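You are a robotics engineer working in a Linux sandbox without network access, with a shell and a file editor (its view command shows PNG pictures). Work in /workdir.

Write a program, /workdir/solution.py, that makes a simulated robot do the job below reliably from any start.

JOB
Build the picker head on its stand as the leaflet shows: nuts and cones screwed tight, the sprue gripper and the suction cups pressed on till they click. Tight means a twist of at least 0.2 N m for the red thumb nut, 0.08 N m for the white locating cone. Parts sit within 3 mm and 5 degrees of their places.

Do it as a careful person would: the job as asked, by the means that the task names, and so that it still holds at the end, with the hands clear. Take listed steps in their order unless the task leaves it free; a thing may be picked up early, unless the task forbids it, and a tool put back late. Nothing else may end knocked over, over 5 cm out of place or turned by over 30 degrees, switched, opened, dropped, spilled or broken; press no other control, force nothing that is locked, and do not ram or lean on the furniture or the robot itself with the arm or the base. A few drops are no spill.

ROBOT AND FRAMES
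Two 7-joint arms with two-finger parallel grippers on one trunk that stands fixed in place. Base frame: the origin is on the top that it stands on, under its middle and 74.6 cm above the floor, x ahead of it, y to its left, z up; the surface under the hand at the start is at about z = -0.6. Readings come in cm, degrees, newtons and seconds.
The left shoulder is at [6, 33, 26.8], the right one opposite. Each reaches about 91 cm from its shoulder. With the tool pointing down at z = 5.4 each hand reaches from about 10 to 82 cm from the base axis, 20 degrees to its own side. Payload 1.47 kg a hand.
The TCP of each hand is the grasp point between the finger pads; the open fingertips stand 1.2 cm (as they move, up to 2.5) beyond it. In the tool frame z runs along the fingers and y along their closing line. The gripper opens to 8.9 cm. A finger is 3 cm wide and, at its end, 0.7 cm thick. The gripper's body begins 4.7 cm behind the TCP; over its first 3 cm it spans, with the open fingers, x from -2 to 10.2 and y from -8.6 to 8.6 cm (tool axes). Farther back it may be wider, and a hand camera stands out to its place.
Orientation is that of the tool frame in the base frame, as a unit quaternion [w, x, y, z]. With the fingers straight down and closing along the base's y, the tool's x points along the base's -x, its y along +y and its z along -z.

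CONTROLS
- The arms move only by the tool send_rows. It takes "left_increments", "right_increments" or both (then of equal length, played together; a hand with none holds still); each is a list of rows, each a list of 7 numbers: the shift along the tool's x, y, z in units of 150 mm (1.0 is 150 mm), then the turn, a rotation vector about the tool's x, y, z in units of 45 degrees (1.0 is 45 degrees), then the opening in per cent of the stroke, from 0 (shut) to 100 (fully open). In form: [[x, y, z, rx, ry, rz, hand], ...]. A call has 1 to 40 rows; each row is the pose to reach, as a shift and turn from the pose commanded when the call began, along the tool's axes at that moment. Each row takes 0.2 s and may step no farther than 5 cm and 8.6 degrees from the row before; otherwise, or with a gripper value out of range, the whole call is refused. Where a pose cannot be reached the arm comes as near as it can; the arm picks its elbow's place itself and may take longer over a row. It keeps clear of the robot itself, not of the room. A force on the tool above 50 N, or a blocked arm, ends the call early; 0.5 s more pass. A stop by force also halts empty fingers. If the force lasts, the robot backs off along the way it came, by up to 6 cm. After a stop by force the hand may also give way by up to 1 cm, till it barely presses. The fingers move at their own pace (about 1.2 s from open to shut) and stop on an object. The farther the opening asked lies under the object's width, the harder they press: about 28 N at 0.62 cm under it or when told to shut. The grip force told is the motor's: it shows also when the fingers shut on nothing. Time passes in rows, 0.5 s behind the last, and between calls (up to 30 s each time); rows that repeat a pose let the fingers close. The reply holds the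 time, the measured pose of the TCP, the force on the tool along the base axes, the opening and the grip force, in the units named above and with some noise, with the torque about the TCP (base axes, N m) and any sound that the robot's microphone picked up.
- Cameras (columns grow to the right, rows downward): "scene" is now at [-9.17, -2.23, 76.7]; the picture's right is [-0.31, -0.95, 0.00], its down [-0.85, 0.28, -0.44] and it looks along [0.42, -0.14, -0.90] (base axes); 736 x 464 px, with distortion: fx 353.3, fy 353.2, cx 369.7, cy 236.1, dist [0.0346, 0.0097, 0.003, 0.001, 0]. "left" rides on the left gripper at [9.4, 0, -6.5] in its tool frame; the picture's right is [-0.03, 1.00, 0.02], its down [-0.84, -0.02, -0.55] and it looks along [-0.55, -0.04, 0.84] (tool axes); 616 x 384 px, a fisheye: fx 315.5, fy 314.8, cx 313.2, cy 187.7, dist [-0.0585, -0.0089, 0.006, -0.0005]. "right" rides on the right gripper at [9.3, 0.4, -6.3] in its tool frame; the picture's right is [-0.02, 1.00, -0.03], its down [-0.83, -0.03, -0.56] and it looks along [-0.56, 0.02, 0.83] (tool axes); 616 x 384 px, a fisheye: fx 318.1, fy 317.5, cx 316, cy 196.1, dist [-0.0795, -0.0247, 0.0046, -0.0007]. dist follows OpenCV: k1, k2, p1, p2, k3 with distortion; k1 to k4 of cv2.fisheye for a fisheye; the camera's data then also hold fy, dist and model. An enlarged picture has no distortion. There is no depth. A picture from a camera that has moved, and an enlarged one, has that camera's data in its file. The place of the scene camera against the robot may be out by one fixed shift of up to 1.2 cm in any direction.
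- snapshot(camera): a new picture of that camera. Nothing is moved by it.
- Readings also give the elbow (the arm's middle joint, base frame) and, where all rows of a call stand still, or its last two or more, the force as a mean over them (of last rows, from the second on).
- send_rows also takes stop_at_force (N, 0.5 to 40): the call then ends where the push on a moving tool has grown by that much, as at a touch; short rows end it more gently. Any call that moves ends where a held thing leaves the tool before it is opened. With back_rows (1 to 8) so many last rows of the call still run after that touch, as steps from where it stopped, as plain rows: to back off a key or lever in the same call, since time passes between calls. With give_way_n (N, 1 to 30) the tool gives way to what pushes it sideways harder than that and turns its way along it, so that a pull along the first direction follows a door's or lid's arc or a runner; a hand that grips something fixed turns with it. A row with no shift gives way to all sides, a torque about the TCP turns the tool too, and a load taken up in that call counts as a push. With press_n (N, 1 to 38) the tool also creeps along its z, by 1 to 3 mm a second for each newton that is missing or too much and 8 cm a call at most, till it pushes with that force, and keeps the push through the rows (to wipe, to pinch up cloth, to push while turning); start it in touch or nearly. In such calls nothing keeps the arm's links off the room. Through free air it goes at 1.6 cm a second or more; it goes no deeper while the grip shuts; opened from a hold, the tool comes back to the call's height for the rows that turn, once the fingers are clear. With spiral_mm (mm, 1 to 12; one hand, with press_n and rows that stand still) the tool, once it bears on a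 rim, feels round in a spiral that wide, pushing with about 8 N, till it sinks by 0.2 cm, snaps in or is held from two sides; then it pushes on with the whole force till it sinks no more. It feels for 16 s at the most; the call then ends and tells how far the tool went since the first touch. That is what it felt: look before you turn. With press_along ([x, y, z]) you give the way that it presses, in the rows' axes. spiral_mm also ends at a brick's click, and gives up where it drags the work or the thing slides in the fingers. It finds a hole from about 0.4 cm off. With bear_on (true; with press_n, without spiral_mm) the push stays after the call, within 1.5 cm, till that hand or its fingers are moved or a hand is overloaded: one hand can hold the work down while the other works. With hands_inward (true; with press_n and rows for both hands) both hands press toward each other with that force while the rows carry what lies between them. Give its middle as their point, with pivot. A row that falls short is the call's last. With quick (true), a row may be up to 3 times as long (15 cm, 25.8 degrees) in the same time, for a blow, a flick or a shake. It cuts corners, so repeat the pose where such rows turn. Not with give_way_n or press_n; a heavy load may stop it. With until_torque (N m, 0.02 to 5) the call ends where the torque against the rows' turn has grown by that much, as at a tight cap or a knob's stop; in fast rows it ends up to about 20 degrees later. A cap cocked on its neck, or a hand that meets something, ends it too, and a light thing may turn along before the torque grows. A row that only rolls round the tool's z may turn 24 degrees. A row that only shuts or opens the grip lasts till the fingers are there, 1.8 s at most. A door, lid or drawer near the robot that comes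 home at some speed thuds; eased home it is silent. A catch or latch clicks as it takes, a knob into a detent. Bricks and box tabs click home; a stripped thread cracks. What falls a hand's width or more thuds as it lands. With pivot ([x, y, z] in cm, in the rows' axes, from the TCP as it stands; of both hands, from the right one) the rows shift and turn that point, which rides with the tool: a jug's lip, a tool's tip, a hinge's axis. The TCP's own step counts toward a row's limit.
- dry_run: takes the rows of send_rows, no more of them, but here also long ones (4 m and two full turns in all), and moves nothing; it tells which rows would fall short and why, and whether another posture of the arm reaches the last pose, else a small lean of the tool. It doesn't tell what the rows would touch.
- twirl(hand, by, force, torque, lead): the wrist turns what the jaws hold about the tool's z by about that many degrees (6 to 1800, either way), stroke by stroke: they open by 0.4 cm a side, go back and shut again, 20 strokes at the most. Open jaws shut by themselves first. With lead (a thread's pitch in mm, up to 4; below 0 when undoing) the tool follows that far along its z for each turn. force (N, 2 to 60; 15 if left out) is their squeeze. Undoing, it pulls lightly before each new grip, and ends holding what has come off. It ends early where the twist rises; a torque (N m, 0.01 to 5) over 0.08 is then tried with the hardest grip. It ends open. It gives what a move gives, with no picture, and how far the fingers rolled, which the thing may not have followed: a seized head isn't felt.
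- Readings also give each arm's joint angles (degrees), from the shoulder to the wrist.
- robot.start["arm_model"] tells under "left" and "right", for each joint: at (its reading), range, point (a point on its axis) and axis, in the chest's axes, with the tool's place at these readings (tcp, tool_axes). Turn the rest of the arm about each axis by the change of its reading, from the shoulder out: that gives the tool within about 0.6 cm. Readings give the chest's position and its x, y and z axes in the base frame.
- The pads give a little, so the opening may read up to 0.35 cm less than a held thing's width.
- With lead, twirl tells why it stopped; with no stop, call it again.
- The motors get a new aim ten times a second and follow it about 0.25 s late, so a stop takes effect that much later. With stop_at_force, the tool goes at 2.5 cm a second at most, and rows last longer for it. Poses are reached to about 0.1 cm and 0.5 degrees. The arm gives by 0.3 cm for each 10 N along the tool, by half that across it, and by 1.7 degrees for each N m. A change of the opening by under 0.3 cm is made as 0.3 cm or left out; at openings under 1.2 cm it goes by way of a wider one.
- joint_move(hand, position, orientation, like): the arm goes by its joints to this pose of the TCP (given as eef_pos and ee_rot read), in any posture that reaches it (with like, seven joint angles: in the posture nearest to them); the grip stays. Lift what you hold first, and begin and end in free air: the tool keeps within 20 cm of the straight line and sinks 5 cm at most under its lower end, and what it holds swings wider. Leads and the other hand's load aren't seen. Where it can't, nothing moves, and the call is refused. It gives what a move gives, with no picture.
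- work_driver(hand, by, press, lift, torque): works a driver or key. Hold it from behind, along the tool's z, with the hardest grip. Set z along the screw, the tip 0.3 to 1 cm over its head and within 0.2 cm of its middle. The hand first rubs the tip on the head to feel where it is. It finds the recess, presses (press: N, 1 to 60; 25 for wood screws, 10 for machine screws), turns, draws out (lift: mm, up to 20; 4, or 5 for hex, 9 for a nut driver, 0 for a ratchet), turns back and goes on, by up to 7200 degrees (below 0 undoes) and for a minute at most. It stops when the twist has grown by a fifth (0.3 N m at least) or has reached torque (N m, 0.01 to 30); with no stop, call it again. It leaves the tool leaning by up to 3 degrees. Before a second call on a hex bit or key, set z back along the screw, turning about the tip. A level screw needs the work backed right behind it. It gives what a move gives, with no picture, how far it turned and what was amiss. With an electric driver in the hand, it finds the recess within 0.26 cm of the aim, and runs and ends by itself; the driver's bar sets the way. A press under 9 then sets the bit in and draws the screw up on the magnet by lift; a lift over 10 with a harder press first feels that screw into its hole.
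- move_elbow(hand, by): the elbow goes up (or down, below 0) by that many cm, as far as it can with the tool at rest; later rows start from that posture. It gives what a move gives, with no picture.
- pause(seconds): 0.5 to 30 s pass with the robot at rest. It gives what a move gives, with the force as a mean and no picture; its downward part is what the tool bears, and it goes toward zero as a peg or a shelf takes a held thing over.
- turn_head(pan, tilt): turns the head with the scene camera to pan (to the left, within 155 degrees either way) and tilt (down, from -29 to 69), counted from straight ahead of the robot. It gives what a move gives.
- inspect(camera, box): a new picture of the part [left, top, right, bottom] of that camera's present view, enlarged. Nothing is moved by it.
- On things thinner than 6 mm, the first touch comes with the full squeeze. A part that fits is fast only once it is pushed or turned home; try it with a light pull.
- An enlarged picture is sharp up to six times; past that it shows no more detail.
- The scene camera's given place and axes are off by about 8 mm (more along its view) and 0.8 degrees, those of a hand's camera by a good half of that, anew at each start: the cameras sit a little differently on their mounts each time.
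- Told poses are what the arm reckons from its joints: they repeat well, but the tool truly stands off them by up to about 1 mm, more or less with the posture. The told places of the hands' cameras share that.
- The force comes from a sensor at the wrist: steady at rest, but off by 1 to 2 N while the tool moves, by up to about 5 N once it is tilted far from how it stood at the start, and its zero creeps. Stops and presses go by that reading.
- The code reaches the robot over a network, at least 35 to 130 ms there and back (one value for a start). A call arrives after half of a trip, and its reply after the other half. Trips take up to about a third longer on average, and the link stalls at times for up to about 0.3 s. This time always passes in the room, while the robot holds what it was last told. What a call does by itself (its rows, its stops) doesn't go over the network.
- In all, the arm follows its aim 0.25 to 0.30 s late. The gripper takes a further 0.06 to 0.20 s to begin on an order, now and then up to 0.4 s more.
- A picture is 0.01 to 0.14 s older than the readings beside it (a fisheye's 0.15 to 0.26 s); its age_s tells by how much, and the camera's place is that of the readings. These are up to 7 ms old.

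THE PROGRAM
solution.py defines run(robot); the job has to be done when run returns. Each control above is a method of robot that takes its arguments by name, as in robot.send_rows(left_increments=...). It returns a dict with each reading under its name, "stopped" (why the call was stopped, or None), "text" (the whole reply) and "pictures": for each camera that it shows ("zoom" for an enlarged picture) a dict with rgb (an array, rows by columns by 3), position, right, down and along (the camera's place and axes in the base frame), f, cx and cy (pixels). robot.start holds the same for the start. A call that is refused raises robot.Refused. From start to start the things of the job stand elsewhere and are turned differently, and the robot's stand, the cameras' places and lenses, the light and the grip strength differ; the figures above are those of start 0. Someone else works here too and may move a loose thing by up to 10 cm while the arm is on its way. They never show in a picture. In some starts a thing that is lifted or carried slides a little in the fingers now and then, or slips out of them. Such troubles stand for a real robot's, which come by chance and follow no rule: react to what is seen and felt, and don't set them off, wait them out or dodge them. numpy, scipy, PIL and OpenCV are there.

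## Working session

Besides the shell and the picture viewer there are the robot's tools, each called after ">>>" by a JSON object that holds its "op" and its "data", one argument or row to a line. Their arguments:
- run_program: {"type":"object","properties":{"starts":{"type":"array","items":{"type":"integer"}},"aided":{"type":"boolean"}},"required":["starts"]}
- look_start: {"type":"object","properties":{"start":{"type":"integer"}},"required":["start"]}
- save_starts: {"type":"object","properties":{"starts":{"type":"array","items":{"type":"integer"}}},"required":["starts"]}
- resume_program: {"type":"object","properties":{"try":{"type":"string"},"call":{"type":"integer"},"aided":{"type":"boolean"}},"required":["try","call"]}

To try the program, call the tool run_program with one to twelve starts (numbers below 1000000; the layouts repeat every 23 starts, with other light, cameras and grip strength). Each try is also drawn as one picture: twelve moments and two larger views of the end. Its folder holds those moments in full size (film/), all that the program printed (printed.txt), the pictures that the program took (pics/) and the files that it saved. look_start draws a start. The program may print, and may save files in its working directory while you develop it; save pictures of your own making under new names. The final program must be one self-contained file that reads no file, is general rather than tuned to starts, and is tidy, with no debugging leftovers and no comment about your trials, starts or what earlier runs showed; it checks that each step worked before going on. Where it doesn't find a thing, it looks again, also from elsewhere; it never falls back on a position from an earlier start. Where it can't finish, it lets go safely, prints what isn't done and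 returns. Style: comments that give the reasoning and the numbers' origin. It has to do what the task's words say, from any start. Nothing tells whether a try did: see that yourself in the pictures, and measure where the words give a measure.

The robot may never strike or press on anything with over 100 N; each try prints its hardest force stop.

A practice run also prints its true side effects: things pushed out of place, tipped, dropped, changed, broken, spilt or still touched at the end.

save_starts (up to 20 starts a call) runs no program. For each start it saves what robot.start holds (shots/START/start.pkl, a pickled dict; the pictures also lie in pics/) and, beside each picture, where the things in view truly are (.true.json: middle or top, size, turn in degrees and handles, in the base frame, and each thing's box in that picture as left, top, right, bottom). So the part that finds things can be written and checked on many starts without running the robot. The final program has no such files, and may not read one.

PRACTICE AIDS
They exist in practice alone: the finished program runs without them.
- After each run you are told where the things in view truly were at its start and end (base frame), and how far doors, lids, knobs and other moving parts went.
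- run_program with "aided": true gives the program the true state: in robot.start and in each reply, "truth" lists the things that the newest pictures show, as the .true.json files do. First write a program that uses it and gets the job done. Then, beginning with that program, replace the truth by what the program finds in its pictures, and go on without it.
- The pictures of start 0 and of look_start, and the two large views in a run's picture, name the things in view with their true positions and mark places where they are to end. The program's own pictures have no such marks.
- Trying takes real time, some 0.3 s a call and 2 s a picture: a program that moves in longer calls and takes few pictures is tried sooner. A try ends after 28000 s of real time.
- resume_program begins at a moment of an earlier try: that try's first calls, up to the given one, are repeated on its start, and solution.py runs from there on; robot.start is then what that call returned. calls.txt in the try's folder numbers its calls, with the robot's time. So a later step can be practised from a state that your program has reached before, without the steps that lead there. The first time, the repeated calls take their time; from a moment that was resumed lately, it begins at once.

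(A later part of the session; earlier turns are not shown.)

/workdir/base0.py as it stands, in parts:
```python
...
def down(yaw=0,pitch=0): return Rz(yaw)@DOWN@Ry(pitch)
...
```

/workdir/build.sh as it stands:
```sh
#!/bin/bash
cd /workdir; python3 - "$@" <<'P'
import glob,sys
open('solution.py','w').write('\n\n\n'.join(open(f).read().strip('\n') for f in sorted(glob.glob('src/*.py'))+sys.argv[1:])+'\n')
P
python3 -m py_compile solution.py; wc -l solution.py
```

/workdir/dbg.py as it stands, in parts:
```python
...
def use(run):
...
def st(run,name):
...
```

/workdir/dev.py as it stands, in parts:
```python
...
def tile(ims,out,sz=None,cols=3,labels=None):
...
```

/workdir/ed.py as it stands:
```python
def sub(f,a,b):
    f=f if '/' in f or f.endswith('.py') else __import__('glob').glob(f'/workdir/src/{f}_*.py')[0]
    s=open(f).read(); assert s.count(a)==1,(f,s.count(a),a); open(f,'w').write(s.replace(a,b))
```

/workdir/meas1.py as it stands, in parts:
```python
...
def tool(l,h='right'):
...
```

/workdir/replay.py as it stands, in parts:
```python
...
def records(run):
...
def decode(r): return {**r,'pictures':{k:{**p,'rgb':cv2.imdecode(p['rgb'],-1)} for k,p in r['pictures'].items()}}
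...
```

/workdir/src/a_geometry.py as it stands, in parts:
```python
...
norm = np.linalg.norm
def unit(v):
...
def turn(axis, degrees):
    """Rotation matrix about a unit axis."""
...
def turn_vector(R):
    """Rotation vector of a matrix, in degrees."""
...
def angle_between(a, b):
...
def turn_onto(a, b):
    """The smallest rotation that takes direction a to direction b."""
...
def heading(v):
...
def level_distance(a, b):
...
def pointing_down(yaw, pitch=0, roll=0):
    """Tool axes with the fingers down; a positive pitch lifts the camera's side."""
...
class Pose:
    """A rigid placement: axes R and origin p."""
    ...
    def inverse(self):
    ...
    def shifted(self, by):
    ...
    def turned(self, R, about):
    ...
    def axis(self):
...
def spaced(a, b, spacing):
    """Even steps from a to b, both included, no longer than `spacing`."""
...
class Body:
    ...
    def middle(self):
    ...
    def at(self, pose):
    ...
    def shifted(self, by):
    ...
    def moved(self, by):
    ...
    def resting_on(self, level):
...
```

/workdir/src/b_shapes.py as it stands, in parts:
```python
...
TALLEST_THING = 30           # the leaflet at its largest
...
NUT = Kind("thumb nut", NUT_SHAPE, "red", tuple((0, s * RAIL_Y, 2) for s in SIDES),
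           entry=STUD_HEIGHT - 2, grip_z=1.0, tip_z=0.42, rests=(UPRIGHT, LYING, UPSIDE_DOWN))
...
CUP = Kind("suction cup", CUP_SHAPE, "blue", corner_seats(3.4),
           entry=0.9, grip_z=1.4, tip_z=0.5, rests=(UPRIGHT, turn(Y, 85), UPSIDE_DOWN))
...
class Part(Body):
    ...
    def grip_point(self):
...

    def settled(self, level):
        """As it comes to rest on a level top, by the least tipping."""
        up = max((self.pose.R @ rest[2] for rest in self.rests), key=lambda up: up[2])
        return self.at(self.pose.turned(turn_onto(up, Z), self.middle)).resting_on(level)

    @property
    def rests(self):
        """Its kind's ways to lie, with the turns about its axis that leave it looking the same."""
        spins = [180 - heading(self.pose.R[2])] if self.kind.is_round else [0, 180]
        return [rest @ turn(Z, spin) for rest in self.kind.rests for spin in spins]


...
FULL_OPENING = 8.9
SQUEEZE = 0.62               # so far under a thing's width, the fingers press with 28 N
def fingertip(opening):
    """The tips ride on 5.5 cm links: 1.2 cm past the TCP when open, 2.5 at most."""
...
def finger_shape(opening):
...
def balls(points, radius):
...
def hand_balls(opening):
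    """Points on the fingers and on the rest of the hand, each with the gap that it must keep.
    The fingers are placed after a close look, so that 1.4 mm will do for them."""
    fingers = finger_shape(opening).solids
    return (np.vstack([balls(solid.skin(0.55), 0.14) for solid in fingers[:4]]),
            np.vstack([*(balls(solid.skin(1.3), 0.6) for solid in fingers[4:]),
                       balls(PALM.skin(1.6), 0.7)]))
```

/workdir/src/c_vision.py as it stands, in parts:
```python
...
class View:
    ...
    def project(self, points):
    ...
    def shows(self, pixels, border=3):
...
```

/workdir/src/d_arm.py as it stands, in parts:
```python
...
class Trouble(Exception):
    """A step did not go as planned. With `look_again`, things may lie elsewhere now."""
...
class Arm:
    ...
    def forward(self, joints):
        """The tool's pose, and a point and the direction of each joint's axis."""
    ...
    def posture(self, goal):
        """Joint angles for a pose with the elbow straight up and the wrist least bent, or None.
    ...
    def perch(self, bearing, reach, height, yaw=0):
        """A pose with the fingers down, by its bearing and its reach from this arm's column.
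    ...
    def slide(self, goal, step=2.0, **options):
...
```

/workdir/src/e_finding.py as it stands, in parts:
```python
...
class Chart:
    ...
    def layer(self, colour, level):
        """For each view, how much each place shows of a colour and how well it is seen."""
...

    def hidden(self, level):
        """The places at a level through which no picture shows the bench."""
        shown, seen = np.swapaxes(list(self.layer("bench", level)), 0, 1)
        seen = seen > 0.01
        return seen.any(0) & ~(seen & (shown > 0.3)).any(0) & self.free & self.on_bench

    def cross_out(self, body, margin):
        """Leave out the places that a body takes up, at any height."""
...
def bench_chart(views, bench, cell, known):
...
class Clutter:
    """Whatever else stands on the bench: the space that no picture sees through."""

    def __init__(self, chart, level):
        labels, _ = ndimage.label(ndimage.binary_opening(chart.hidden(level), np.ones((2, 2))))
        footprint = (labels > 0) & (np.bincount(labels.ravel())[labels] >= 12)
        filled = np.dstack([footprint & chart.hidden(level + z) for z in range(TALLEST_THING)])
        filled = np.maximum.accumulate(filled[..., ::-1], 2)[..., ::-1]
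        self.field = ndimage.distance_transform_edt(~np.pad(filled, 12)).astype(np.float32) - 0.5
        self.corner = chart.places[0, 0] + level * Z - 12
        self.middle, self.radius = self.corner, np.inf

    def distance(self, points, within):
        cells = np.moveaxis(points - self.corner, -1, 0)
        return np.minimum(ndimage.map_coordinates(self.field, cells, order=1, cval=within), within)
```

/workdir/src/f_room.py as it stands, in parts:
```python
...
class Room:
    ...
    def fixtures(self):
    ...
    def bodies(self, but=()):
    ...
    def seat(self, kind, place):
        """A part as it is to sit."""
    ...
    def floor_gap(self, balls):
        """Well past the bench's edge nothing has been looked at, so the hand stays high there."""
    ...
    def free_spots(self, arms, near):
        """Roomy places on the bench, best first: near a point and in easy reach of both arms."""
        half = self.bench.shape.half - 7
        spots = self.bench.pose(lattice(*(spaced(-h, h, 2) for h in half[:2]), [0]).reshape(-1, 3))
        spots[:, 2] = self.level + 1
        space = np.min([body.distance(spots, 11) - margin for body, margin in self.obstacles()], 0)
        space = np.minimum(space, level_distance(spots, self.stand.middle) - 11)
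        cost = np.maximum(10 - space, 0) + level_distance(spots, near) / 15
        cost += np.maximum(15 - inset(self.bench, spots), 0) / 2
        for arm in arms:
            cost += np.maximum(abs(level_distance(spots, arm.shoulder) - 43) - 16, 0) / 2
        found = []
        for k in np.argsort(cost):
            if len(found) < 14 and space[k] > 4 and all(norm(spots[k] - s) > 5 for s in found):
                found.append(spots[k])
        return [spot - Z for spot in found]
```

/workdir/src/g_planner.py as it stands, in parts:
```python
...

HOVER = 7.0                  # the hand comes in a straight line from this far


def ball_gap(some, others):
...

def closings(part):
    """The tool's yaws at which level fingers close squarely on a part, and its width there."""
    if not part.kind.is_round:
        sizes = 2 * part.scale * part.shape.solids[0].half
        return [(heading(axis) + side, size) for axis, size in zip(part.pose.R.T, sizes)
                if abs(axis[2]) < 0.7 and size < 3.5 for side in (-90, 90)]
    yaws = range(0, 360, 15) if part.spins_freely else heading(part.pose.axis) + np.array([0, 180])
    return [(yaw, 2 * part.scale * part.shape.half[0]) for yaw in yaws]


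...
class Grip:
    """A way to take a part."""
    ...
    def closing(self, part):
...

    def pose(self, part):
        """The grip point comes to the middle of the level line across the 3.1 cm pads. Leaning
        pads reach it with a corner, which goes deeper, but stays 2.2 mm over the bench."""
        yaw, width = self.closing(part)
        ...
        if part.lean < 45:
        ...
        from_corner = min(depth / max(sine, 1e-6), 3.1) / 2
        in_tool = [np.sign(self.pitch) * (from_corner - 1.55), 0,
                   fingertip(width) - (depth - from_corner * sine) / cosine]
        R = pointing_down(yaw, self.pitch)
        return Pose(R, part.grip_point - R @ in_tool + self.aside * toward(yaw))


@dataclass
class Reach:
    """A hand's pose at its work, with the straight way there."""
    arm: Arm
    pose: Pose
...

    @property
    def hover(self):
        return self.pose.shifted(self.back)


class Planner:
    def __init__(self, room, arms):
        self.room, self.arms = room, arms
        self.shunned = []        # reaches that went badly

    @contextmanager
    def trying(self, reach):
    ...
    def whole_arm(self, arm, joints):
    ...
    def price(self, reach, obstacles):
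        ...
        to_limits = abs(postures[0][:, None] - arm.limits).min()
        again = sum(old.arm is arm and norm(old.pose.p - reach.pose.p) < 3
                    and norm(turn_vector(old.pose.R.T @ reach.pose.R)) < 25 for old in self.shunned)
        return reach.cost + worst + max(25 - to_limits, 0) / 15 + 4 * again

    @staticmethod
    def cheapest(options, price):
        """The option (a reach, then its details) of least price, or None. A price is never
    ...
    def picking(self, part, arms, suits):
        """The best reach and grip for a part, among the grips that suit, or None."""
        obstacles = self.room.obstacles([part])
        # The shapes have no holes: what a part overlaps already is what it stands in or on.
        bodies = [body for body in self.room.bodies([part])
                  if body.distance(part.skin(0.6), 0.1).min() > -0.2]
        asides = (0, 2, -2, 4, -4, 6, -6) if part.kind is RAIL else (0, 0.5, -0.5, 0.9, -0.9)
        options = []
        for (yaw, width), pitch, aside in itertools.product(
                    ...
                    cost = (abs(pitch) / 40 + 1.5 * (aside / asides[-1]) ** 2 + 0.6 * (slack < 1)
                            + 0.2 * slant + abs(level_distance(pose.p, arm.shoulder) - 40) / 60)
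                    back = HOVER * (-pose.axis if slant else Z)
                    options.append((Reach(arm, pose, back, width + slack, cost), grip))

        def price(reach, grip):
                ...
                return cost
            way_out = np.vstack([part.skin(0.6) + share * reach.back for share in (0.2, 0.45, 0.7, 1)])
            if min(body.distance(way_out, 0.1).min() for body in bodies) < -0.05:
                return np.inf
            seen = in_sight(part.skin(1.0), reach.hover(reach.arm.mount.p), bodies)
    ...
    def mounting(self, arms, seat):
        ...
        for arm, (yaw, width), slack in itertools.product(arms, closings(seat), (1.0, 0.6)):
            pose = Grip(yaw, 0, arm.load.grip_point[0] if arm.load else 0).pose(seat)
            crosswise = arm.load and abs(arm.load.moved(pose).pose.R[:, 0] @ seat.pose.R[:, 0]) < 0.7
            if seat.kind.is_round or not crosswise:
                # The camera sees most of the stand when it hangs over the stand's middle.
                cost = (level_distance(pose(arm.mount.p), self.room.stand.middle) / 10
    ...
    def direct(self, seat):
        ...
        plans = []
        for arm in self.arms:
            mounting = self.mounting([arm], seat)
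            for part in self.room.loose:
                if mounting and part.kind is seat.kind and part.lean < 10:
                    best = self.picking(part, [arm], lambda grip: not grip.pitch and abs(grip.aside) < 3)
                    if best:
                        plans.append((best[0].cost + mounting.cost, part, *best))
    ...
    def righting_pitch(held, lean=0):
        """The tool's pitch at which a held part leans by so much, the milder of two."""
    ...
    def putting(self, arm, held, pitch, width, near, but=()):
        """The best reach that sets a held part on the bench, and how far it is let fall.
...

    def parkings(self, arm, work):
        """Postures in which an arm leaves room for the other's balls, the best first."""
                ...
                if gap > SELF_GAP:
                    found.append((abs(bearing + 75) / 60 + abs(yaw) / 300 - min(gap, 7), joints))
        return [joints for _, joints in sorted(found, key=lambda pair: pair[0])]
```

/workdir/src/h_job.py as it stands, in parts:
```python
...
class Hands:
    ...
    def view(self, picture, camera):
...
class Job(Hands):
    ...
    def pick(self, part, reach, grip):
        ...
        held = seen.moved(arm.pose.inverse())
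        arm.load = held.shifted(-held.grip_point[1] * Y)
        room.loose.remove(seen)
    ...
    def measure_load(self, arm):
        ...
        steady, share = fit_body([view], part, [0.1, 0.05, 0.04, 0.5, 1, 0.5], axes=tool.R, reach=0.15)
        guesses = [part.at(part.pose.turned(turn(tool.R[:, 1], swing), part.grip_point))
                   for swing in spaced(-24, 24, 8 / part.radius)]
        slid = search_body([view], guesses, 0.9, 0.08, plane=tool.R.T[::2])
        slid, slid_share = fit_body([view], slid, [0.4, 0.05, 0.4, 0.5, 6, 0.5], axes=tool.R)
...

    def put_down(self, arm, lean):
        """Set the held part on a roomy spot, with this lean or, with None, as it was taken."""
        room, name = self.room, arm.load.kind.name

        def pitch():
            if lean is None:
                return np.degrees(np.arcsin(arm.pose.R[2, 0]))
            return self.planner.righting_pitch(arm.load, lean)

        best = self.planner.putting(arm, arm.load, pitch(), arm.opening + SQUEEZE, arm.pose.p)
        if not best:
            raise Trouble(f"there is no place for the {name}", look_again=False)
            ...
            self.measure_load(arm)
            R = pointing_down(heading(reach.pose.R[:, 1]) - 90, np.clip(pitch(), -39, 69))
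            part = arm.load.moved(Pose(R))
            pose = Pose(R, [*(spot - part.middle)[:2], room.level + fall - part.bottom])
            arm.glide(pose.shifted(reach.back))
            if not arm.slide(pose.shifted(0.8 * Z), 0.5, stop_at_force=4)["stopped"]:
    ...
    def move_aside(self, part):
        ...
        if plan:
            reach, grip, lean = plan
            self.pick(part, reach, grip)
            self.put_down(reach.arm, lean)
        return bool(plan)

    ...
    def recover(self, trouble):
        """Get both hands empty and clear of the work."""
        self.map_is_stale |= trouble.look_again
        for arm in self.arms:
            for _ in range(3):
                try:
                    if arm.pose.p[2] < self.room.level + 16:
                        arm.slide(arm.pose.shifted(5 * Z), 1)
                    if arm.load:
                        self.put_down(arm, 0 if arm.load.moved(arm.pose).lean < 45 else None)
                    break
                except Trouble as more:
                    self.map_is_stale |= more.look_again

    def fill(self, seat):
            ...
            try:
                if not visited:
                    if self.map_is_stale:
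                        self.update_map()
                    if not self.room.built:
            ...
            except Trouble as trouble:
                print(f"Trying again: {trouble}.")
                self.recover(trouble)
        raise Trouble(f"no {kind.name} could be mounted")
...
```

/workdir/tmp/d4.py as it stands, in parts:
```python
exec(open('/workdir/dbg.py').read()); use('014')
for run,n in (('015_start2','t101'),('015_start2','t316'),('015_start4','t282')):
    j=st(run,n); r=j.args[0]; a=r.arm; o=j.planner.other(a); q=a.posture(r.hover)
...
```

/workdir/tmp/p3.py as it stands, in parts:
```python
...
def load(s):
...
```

View /workdir/tmp/o.png

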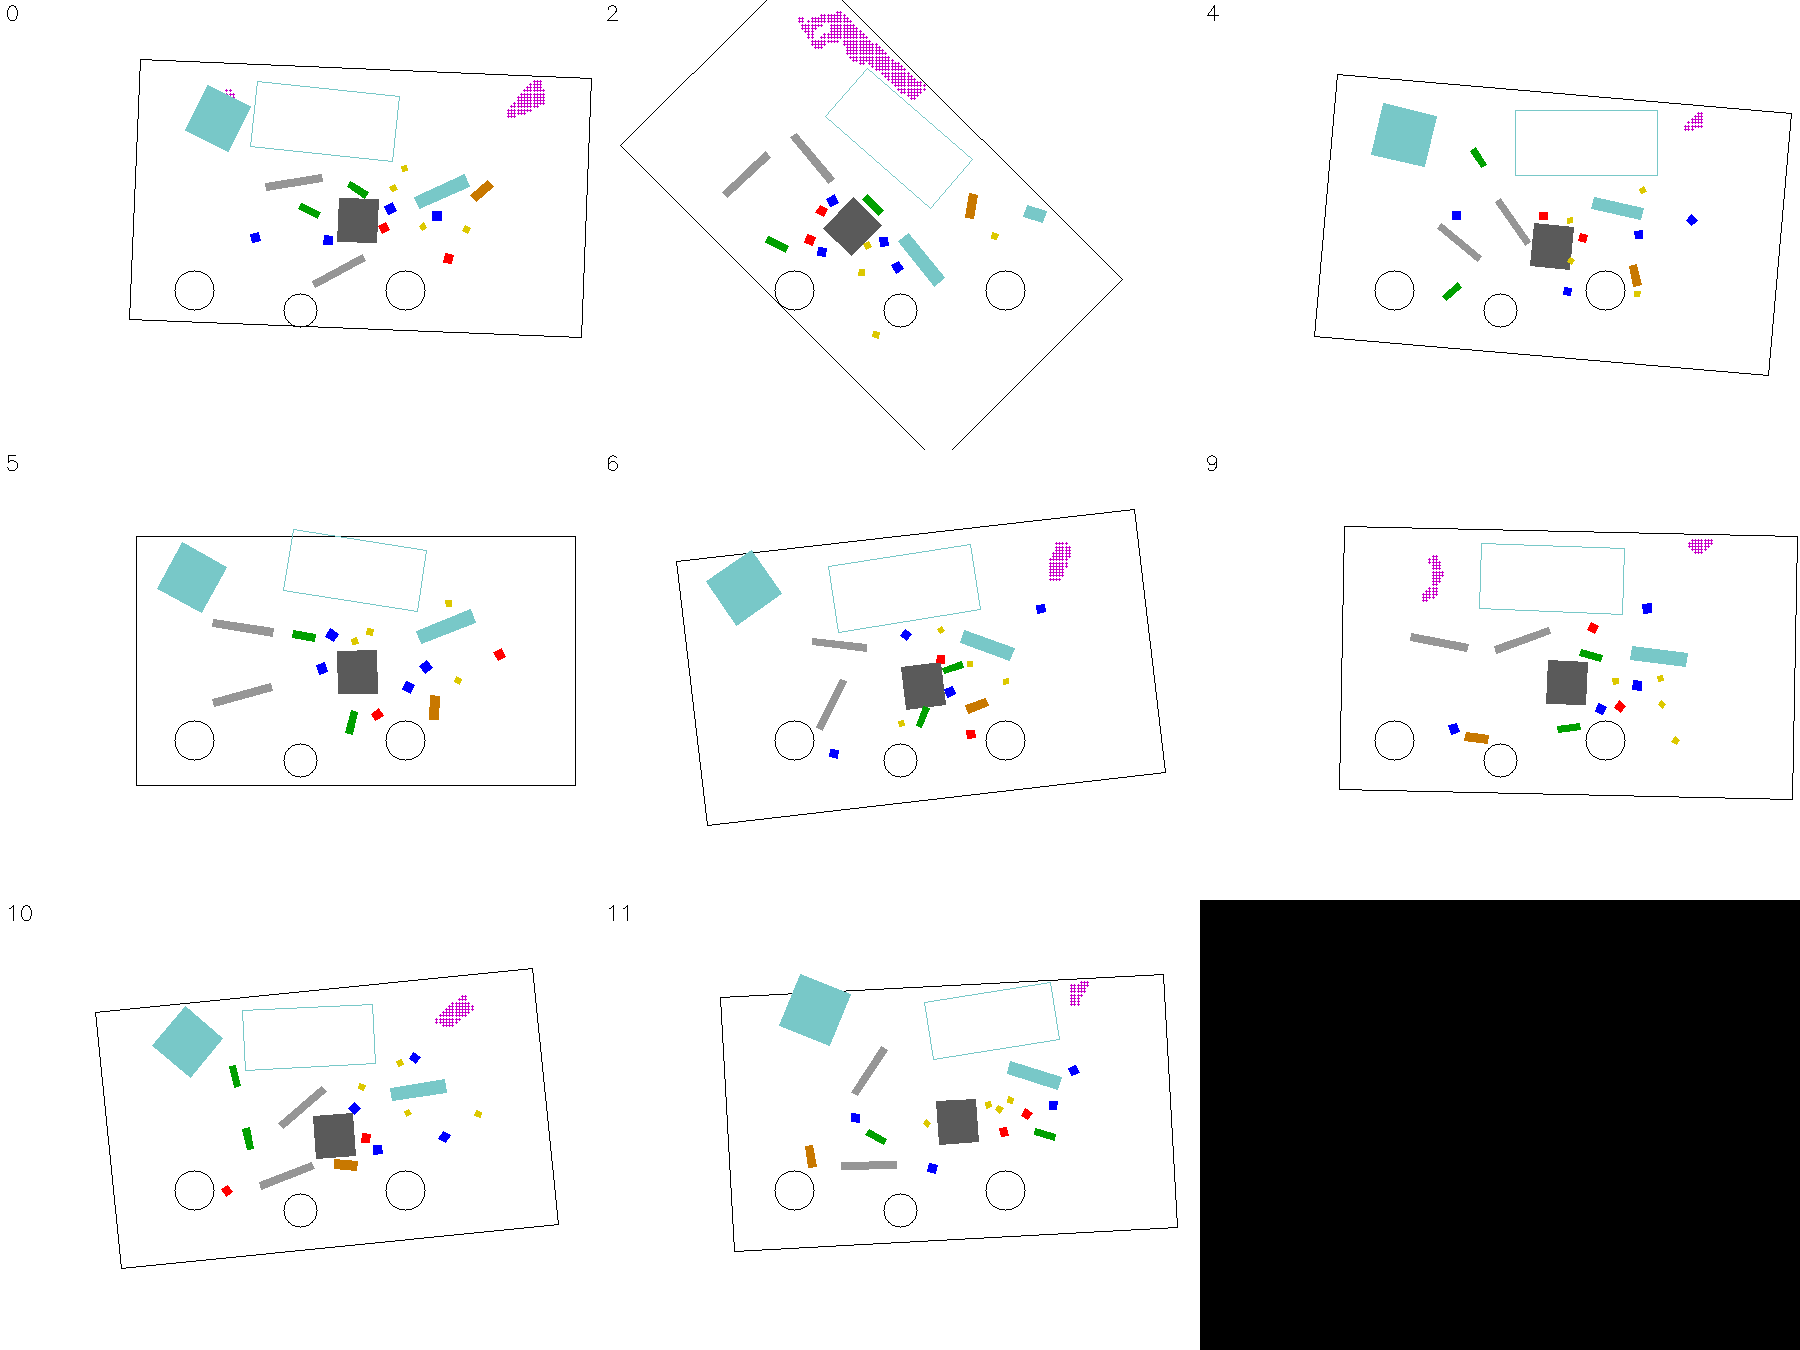

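```bash
cd /workdir && cat >> dbg.py <<'E'
def wide_views(j,run,upto=1e9,frm=0):
    """Fisheye views of a run, with the job's cameras."""
    out=[];n=-1;rd={};keep=j.link.readings
    for c,a,r in records('/workdir/runs/'+run):
        if isinstance(r,str): continue
        n+=1; rd={**rd,**r}
        if n>upto: break
        if c=='snapshot' and a['camera']!='scene' and n>=frm:
            j.link.readings=rd; v=j.view(decode(r)['pictures'][a['camera']],j.arms[a['camera']=='right'].camera); v.n=n; v.truth=r.get('truth'); out.append(v)
    j.link.readings=keep; return out
E
cat > tmp/v3.py <<'E'
exec(open('/workdir/dbg.py').read()); use('015_start2')
ims=[]
for run,upto,pt in(('015_start2',88,(30,-42,2)),('015_start0',112,(60,26,3))):
    j=st(run,'f0'); V=wide_views(j,run,upto); print(len(V),j.room.clutter.distance(np.array([pt]),20))
    for v in V:
        u=v.project(np.array(pt,float))
        if v.shows(u,30):
            x,y=u.astype(int); ims.append(cv2.resize(cv2.getRectSubPix(v.rgb[:,:,::-1].copy(),(150,150),(int(x),int(y))),(300,300)))
tile(ims,'tmp/o.png',cols=5)
E
python3 tmp/v3.py
```

```text
12 [20.]
14 [3.96]
```

View /workdir/tmp/o.png

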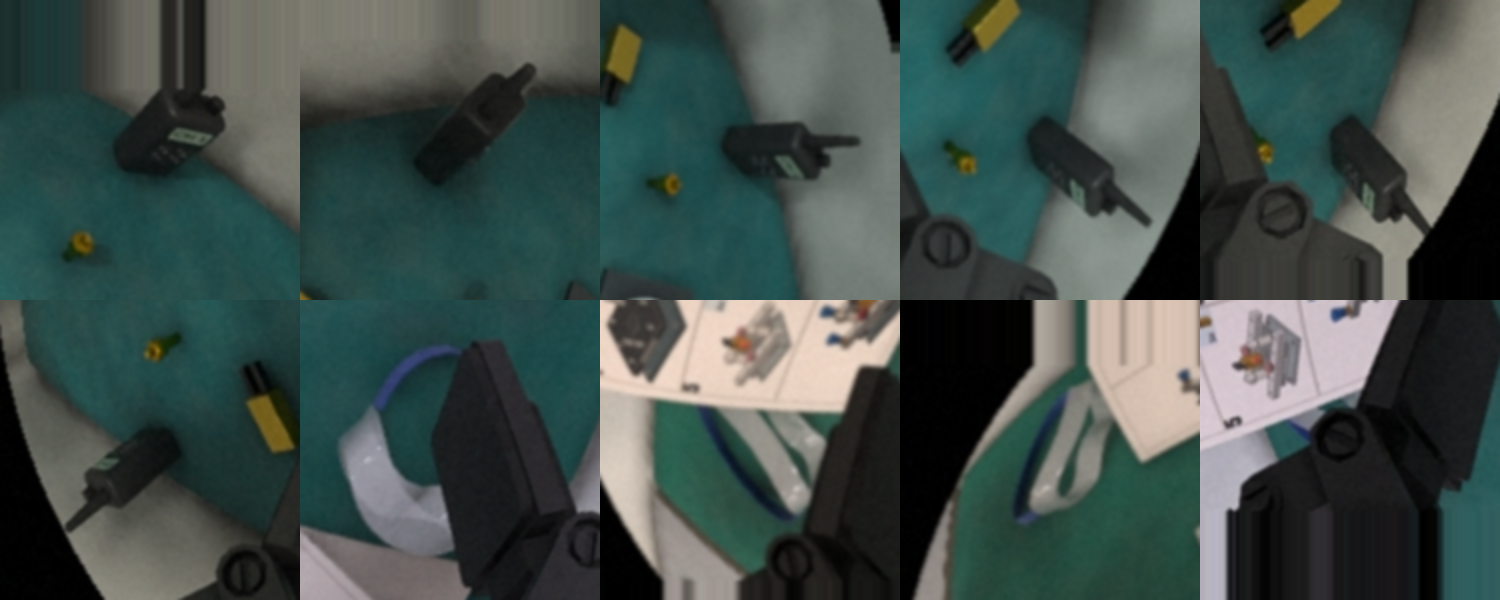

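```bash
cd /workdir && cat > tmp/v3.py <<'E'
exec(open('/workdir/dbg.py').read()); use('015_start2')
ims=[]
for run,upto in(('015_start2',88),('015_start0',112),('015_start4',107),('015_start6',103)):
    j=st(run,'f0'); V=wide_views(j,run,upto); room=j.room
    chart=bench_chart(V,room.bench,1.0,room.fixtures())
    for b in room.bodies(): chart.cross_out(b,2)
    shown,seen=np.swapaxes(list(chart.layer('bench',room.level)),0,1); s=seen>.01
    frac=((shown>.3)&s).sum(0)/np.maximum(s.sum(0),1); frac7=((shown>.7)&s).sum(0)/np.maximum(s.sum(0),1)
    for f in (frac,frac7):
        im=np.dstack([f*255]*3).astype(np.uint8); im[(f==0)]=(0,0,255); im[(f>0)&(f<.34)]=(0,200,255); im[~s.any(0)]=(255,0,0); im[~(chart.free&chart.on_bench)]=(100,160,100)
        ims.append(cv2.resize(im[::-1,::-1],None,fx=4,fy=4,interpolation=0))
tile(ims,'tmp/o.png',cols=4,sz=450)
E
python3 tmp/v3.py
```

```text
(no output)
```

View /workdir/tmp/o.png

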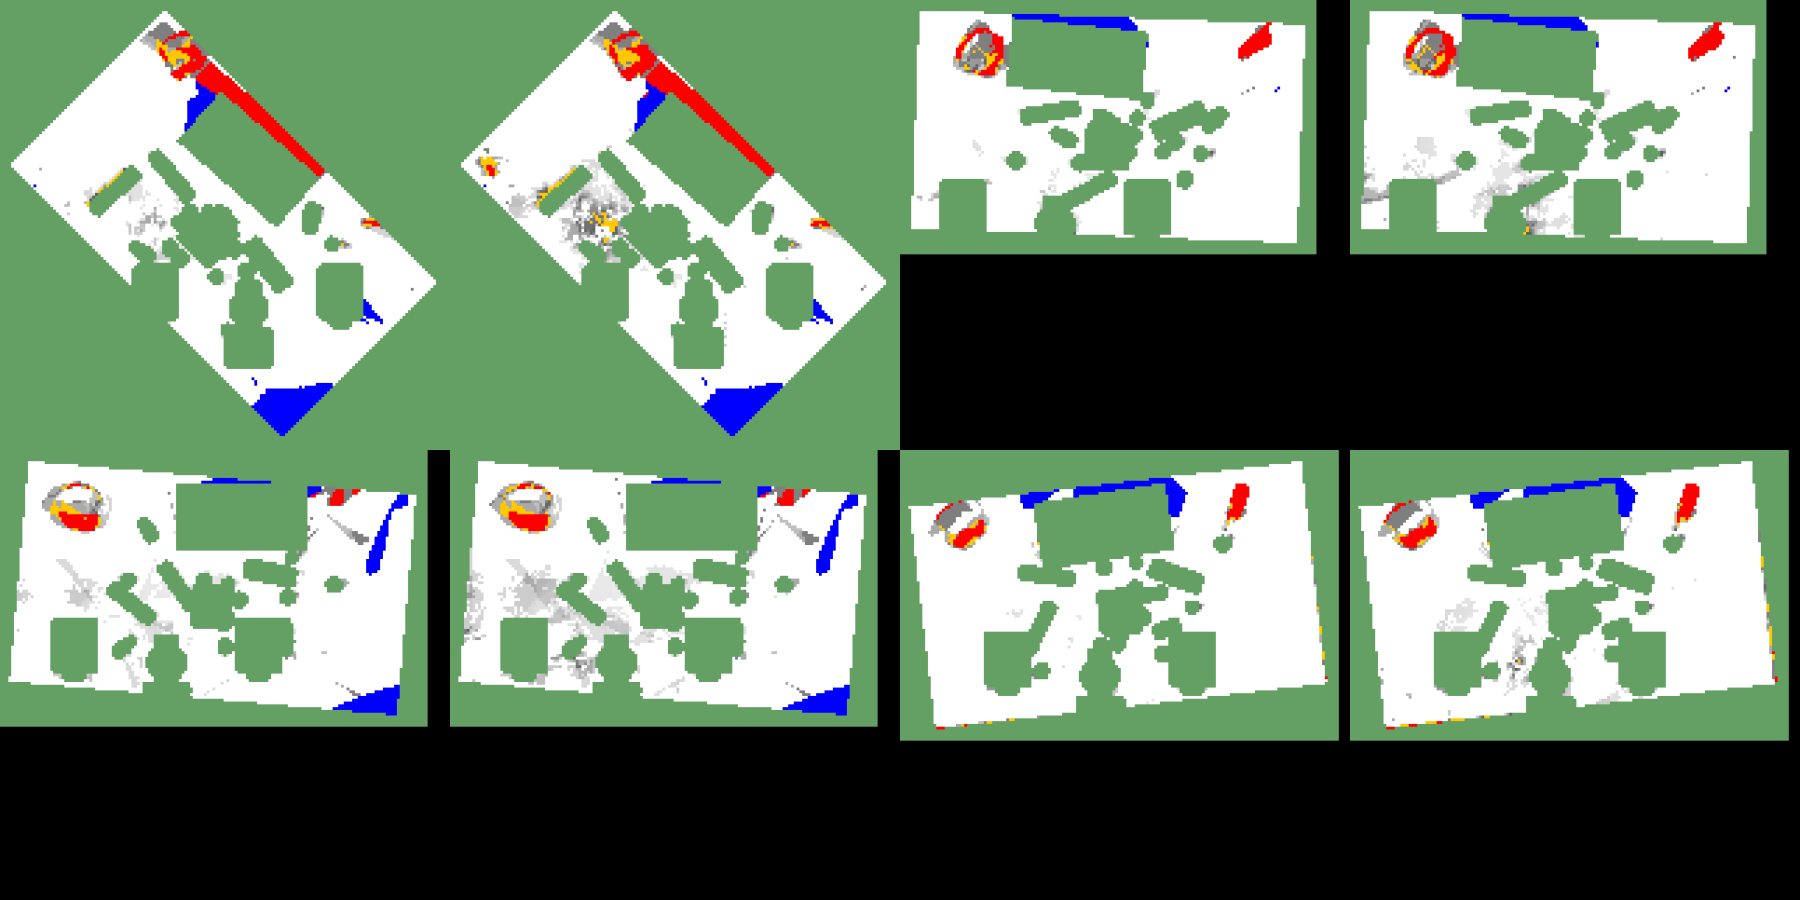

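```bash
cd /workdir && cp -r src tmp/src_v015 && cat > tmp/e1.py <<'E'
from ed import sub
# clutter
sub('e','''    def hidden(self, level):
        """The places at a level through which no picture shows the bench."""
        shown, seen = np.swapaxes(list(self.layer("bench", level)), 0, 1)
        seen = seen > 0.01
        return seen.any(0) & ~(seen & (shown > 0.3)).any(0) & self.free & self.on_bench
''','''    def hidden(self, level, share=0.01):
        """The places at a level through which under this share of the pictures show the bench."""
        shown, seen = np.swapaxes(list(self.layer("bench", level)), 0, 1)
        seen = seen > 0.01
        return ((seen & (shown > 0.3)).sum(0) < share * seen.sum(0)) & self.free & self.on_bench
''')
sub('e','''the space that no picture sees through."""

    def __init__(self, chart, level):
        labels, _ = ndimage.label(ndimage.binary_opening(chart.hidden(level), np.ones((2, 2))))
        footprint = (labels > 0) & (np.bincount(labels.ravel())[labels] >= 12)
        filled = np.dstack([footprint & chart.hidden(level + z) for z in range(TALLEST_THING)])
''','''the space that few pictures see through."""

    def __init__(self, chart, level):
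        hidden = np.dstack([chart.hidden(level + z, 0.4) for z in range(TALLEST_THING)])
        labels, _ = ndimage.label(ndimage.binary_opening(hidden[..., 0], np.ones((2, 2))))
        filled = hidden & ((labels > 0) & (np.bincount(labels.ravel())[labels] >= 8))[..., None]
''')
# spots
sub('f','''            cost += np.maximum(abs(level_distance(spots, arm.shoulder) - 43) - 16, 0) / 2
''','''            cost += np.maximum(abs(level_distance(spots, arm.shoulder) - 43) - 16, 0) / 2
        cost += np.maximum(14 - spots[:, 0], 0)         # beside and behind the mast it is cramped
''')
# closings
sub('g','''    if not part.kind.is_round:
        sizes = 2 * part.scale * part.shape.solids[0].half
        return [(heading(axis) + side, size) for axis, size in zip(part.pose.R.T, sizes)
                if abs(axis[2]) < 0.7 and size < 3.5 for side in (-90, 90)]
    yaws = range(0, 360, 15) if part.spins_freely else heading(part.pose.axis) + np.array([0, 180])
    return [(yaw, 2 * part.scale * part.shape.half[0]) for yaw in yaws]
''','''    if part.spins_freely:
        return [(yaw, part.size[1]) for yaw in range(0, 360, 15)]
    axes = [Z, np.cross(part.pose.axis, Z), part.pose.axis] if part.kind.is_round else part.pose.R.T
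    return [(heading(axis) + side, size) for axis, size in zip(axes, part.size)
            if abs(axis[2]) < 0.7 and size < FULL_OPENING - 1 for side in (-90, 90)]
''')
sub('b','''    @property
    def lean(self):''','''    @property
    def size(self):
        return 2 * self.scale * self.shape.half

    @property
    def lean(self):''')
sub('g','''    def pose(self, part):
        """The grip point''','''    def serves_to_mount(self, part):
        return not self.pitch and abs(self.aside) < 3 and self.closing(part)[1] == part.size[1]

    def pose(self, part):
        """The grip point''')
sub('g','''        in_tool = [np.sign(self.pitch) * (from_corner - 1.55), 0,
                   fingertip(width) - (depth - from_corner * sine) / cosine]
        R = pointing_down(yaw, self.pitch)
''','''        R = pointing_down(yaw, self.pitch)
        in_tool = [np.sign(self.pitch) * (from_corner - 1.55),
                   (part.grip_point - part.middle) @ R[:, 1],
                   fingertip(width) - (depth - from_corner * sine) / cosine]
''')
sub('g','''        # The shapes have no holes: what a part overlaps already is what it stands in or on.
        bodies = [body for body in self.room.bodies([part])
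                  if body.distance(part.skin(0.6), 0.1).min() > -0.2]
''','''        # The shapes have no holes: what a part overlaps already is what it stands in or on.
        skin = part.skin(0.4)
        gaps = {body: body.distance(skin, 0.4).min() for body in self.room.bodies([part])}
        bodies = [body for body, gap in gaps.items() if gap > -0.2]
''')
sub('g','''                            + 0.2 * slant + abs(level_distance(pose.p, arm.shoulder) - 40) / 60)
''','''                            + 0.2 * slant + abs(level_distance(pose.p, arm.shoulder) - 40) / 60
                            + 2 * (width > 3.5))
''')
sub('g','''            way_out = np.vstack([part.skin(0.6) + share * reach.back for share in (0.2, 0.45, 0.7, 1)])
            if min(body.distance(way_out, 0.1).min() for body in bodies) < -0.05:
''','''            way_out = np.vstack([skin + share * reach.back for share in (0.2, 0.45, 0.7, 1)])
            if any(body.distance(way_out, 0.4).min() < gaps[body] - 0.1 for body in bodies):
''')
sub('g','''            pose = Grip(yaw, 0, arm.load.grip_point[0] if arm.load else 0).pose(seat)
            crosswise = arm.load and abs(arm.load.moved(pose).pose.R[:, 0] @ seat.pose.R[:, 0]) < 0.7
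            if seat.kind.is_round or not crosswise:
''','''            pose = Grip(yaw, 0, arm.load.grip_point[0] if arm.load else 0).pose(seat)
            if Grip(yaw).serves_to_mount(seat):
''')
sub('g','lambda grip: not grip.pitch and abs(grip.aside) < 3','lambda grip: grip.serves_to_mount(part)')
s=open('src/g_planner.py').read()
a=s.index('    @staticmethod\n    def righting_pitch'); b=s.index('    def parkings')
s=s[:a]+'''    def putting(self, arm, held, width, near, but=()):
        """The best reach that sets a held part on the bench, as near to upright as can be, and
        how far it is let fall. Leaning pads can't bring a squat part all the way down."""
        obstacles, spots = self.room.obstacles(but), self.room.free_spots(self.arms, near)

        def price(reach, fall):
            carried = balls(held.moved(reach.pose).skin(1.0), 1.5)
            return self.price(reach, obstacles) if self.room.gap(carried, obstacles) > 0 else np.inf

        for _, pitch in ways_to_set_down(held):
            options = []
            for (rank, spot), yaw in itertools.product(enumerate(spots), range(0, 360, 30)):
                part = held.moved(Pose(pointing_down(yaw, pitch)))
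                pose = Pose(pointing_down(yaw, pitch), spot - [*part.middle[:2], part.bottom])
                fall = max(0.05 - self.room.floor_gap(np.vstack(self.hand(pose, width))), 0)
                for slant in range(1 + (abs(pitch) > 10)) if fall < 1.3 else ():
                    back, cost = HOVER * unit(Z - slant * pose.axis), rank / 4 + 0.1 * slant
                    options.append((Reach(arm, pose.shifted(fall * Z), back, width + 1.4, cost), fall))
            best = self.cheapest(options, price)
            if best:
                return best
        return None

    def moving(self, part):
        """The reach and the grip by which to take a part to a roomy spot, nearer to upright if
        that can be done, or None. Only a squat part lands safely from a short fall."""
        def held(grip):
            return part.moved(grip.pose(part).inverse())

        for most_lean in (max(part.lean - 45, 10), 190):
            failed = []

            def suits(grip):
                return grip not in failed and any(
                    lean < most_lean for lean, _ in ways_to_set_down(held(grip)))

            while len(failed) < 6 and (best := self.picking(part, self.arms, suits)):
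                reach, grip = best
                put = self.putting(reach.arm, held(grip), grip.closing(part)[1], part.middle, [part])
                if (put and held(grip).moved(put[0].pose).lean < most_lean
                        and (put[1] < 0.01 or part.kind in (NUT, CUP))):
                    return best
                failed.append(grip)
        return None

    def route(self, arm, goal):
        """Postures through which an arm gets to another with room to spare, or None. They are
        sought among raised and drawn-in forms of both ends, then among blends of those."""
        obstacles, rest = self.room.obstacles(), self.other(arm)
        other = self.whole_arm(rest, rest.joints)

        def gap(joints):
            return min(self.gaps(arm, arm.forward(joints)[0], joints, arm.opening, obstacles,
                                 arm.load, other))

        @lru_cache(maxsize=None)
        def is_clear(a, b):
            count = norm((stops[a] - stops[b]) * LEVERS) // 1.7
            shares = np.arange(1, count + 1) * 0.618 % 1        # well spread from the first on
            needed = min(gaps[a] - 0.2, gaps[b] - 0.2, 1.2)
            return all(gap(stops[a] + share * (stops[b] - stops[a])) > needed for share in shares)

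        # A twirl leaves the elbow swung out; the shoulder alone lifts the hand from any posture.
        more = [arm.joints - lift * arm.senses * (np.arange(7) == 1) for lift in (12, 25)]
        for end in (arm.pose, arm.forward(goal)[0]):
            bearing = heading(end.p - arm.shoulder)
            yaws = heading(end.R[:, 1]) + 90 - bearing, 90, -90
            more += [arm.posture(end.shifted(rise * Z)) for rise in (5, 12, 24)]
            more += [arm.posture(arm.perch(bearing, reach, height, yaw)) for yaw in yaws
                     for reach, height in ((32, 22), (21, 42), (36, 42))]
        stops, gaps = [arm.joints, goal], [gap(arm.joints), gap(goal)]
        for _ in range(3):
            for joints in more:
                if joints is not None and (room_there := gap(joints)) > 1:
                    stops.append(joints)
                    gaps.append(room_there)
            way = shortest_way(np.array(stops) * LEVERS, is_clear)
            if way:
                return [stops[k] for k in way]
            a, b = self.random.choice(stops, (2, 100))
            more = a + self.random.random((100, 1)) * (b - a) + self.random.normal(0, 15, a.shape)
            more = np.clip(more * (np.arange(7) != 2), *arm.limits.T)
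        return None

'''+s[b:]
s=s.replace('''HOVER = 7.0                  # the hand comes in a straight line from this far
''','''HOVER = 7.0                  # the hand comes in a straight line from this far
LEVERS = np.radians([55, 55, 20, 40, 25, 25, 11])      # cm that the hand goes per degree of a joint
''').replace('''def closings(part):''','''def shortest_way(places, is_clear):
    """The stops from place 0 to place 1, or None. A leg is checked only when it is needed."""
    lengths, queue, reached = cdist(places, places), [(0, 0, [0])], set()
    while queue:
        _, gone, way = heapq.heappop(queue)
        if way[-1] in reached or (len(way) > 1 and not is_clear(*way[-2:])):
            continue
        if way[-1] == 1:
            return way[1:]
        reached.add(way[-1])
        for k in {1, *np.argsort(lengths[way[-1]])[:28].tolist()} - reached:
            so_far = gone + lengths[way[-1], k] + 5
            heapq.heappush(queue, (so_far + lengths[k, 1], so_far, [*way, k]))
    return None


def levelling(held, pitch):
    """How a held part would lean if let go at a pitch of the tool, and the pitch that spares it
    the tipping."""
    part = held.moved(Pose(pointing_down(0, pitch)))
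    tipping = turn_onto(part.upward, Z)
    return angle_between(tipping @ part.pose.axis, Z), pitch + turn_vector(tipping)[1]


def ways_to_set_down(held):
    """Leans and pitches, the most upright first. Past these pitches the hand meets the bench."""
    ways = {(round(lean), round(pitch, 1))
            for lean, pitch in (levelling(held, pitch) for pitch in (0, -36, 36, 66))}
    return sorted((way for way in ways if -38 < way[1] < 68), key=lambda way: (way[0], abs(way[1])))


def closings(part):''').replace('''        self.shunned = []        # reaches that went badly
''','''        self.shunned = []        # reaches that went badly
        self.random = np.random.default_rng(0)
''').replace('''        again = sum(old.arm is arm and norm(old.pose.p - reach.pose.p) < 3
                    and norm(turn_vector(old.pose.R.T @ reach.pose.R)) < 25 for old in self.shunned)
        return reach.cost + worst + max(25 - to_limits, 0) / 15 + 4 * again
''','''        again = sum(4 if norm(turn_vector(old.pose.R.T @ reach.pose.R)) < 25 else 1
                    for old in self.shunned if old.arm is arm and norm(old.pose.p - reach.pose.p) < 4)
        return reach.cost + worst + max(25 - to_limits, 0) / 15 + again
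''').replace('''                    found.append((abs(bearing + 75) / 60 + abs(yaw) / 300 - min(gap, 7), joints))
''','''                    # Drawn in, an arm leans its elbow back over the work.
                    cost = abs(bearing + 75) / 60 + abs(yaw) / 300 - reach / 20
                    found.append((cost - min(gap, 7), joints))
''')
open('src/g_planner.py','w').write(s)
sub('b','''    def settled(self, level):
        """As it comes to rest on a level top, by the least tipping."""
        up = max((self.pose.R @ rest[2] for rest in self.rests), key=lambda up: up[2])
        return self.at(self.pose.turned(turn_onto(up, Z), self.middle)).resting_on(level)

    @property
    def rests(self):
        """Its kind's ways to lie, with the turns about its axis that leave it looking the same."""
        spins = [180 - heading(self.pose.R[2])] if self.kind.is_round else [0, 180]
        return [rest @ turn(Z, spin) for rest in self.kind.rests for spin in spins]
''','''    @property
    def upward(self):
        """The direction that will point up once it has come to rest, by the least tipping."""
        spins = [180 - heading(self.pose.R[2])] if self.kind.is_round else [0, 180]
        return max((self.pose.R @ (rest @ turn(Z, spin))[2]
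                    for rest in self.kind.rests for spin in spins), key=lambda up: up[2])

    def settled(self, level):
        return self.at(self.pose.turned(turn_onto(self.upward, Z), self.middle)).resting_on(level)
''')
sub('b','''    fingers = finger_shape(opening).solids
''','''    fingers = finger_shape(min(opening, FULL_OPENING)).solids
''')
# job
sub('h','held.shifted(-held.grip_point[1] * Y)','held.shifted(-held.middle[1] * Y)')
sub('h','''    def put_down(self, arm, lean):
        """Set the held part on a roomy spot, with this lean or, with None, as it was taken."""
        room, name = self.room, arm.load.kind.name

        def pitch():
            if lean is None:
                return np.degrees(np.arcsin(arm.pose.R[2, 0]))
            return self.planner.righting_pitch(arm.load, lean)

        best = self.planner.putting(arm, arm.load, pitch(), arm.opening + SQUEEZE, arm.pose.p)
''','''    def put_down(self, arm):
        """Set the held part on a roomy spot, upright if the grip allows it."""
        room, name = self.room, arm.load.kind.name
        best = self.planner.putting(arm, arm.load, arm.opening + SQUEEZE, arm.pose.p)
''')
sub('h','''            R = pointing_down(heading(reach.pose.R[:, 1]) - 90, np.clip(pitch(), -39, 69))
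            part = arm.load.moved(Pose(R))
            pose = Pose(R, [*(spot - part.middle)[:2], room.level + fall - part.bottom])
''','''            planned = np.degrees(np.arcsin(reach.pose.R[2, 0]))
            change = levelling(arm.load, planned)[1] - planned
            if abs(change) > 10:
                raise Trouble(f"the {name} has swung in the fingers", look_again=False)
            R = reach.pose.R @ turn(Y, change)
            part = arm.load.moved(Pose(R))
            pose = Pose(R, [*(spot - part.middle)[:2], room.level + fall - part.bottom])
''')
sub('h','''            reach, grip, lean = plan
            self.pick(part, reach, grip)
            self.put_down(reach.arm, lean)
''','''            self.pick(part, *plan)
            self.put_down(plan[0].arm)
''')
sub('h','''        guesses = [part.at(part.pose.turned(turn(tool.R[:, 1], swing), part.grip_point))
                   for swing in spaced(-24, 24, 8 / part.radius)]
''','''        most = 24 if share > 0.55 else 100
        guesses = [part.at(part.pose.turned(turn(tool.R[:, 1], swing), part.grip_point))
                   for swing in spaced(-most, most, 8 / part.radius)]
''')
sub('h','''        """Get both hands empty and clear of the work."""
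        self.map_is_stale |= trouble.look_again
        for arm in self.arms:
            for _ in range(3):
                try:
                    if arm.pose.p[2] < self.room.level + 16:
                        arm.slide(arm.pose.shifted(5 * Z), 1)
                    if arm.load:
                        self.put_down(arm, 0 if arm.load.moved(arm.pose).lean < 45 else None)
                    break
                except Trouble as more:
                    self.map_is_stale |= more.look_again
''','''        """Note what a mishap may have changed, and lift a hand that is left close to something."""
        print(f"Trying again: {trouble}.")
        self.map_is_stale |= trouble.look_again
        for arm in self.arms:
            hand = np.vstack(self.planner.hand(arm.pose, arm.opening))
            if min(self.room.gap(hand, self.room.obstacles()), self.room.floor_gap(hand)) < 0.5:
                arm.slide(arm.pose.shifted(5 * Z), 0.5, stop_at_force=10)
''')
sub('h','''                print(f"Trying again: {trouble}.")
                self.recover(trouble)''','''                self.recover(trouble)''')
sub('h','''            try:
                if not visited:
''','''            try:
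                for arm in self.arms:
                    if arm.load:
                        self.put_down(arm)
                if not visited:
''')
E
PYTHONPATH=. python3 tmp/e1.py && python3 --version && ./build.sh harness.py main.py
```

```text
Python 3.13.15
2269 solution.py
```

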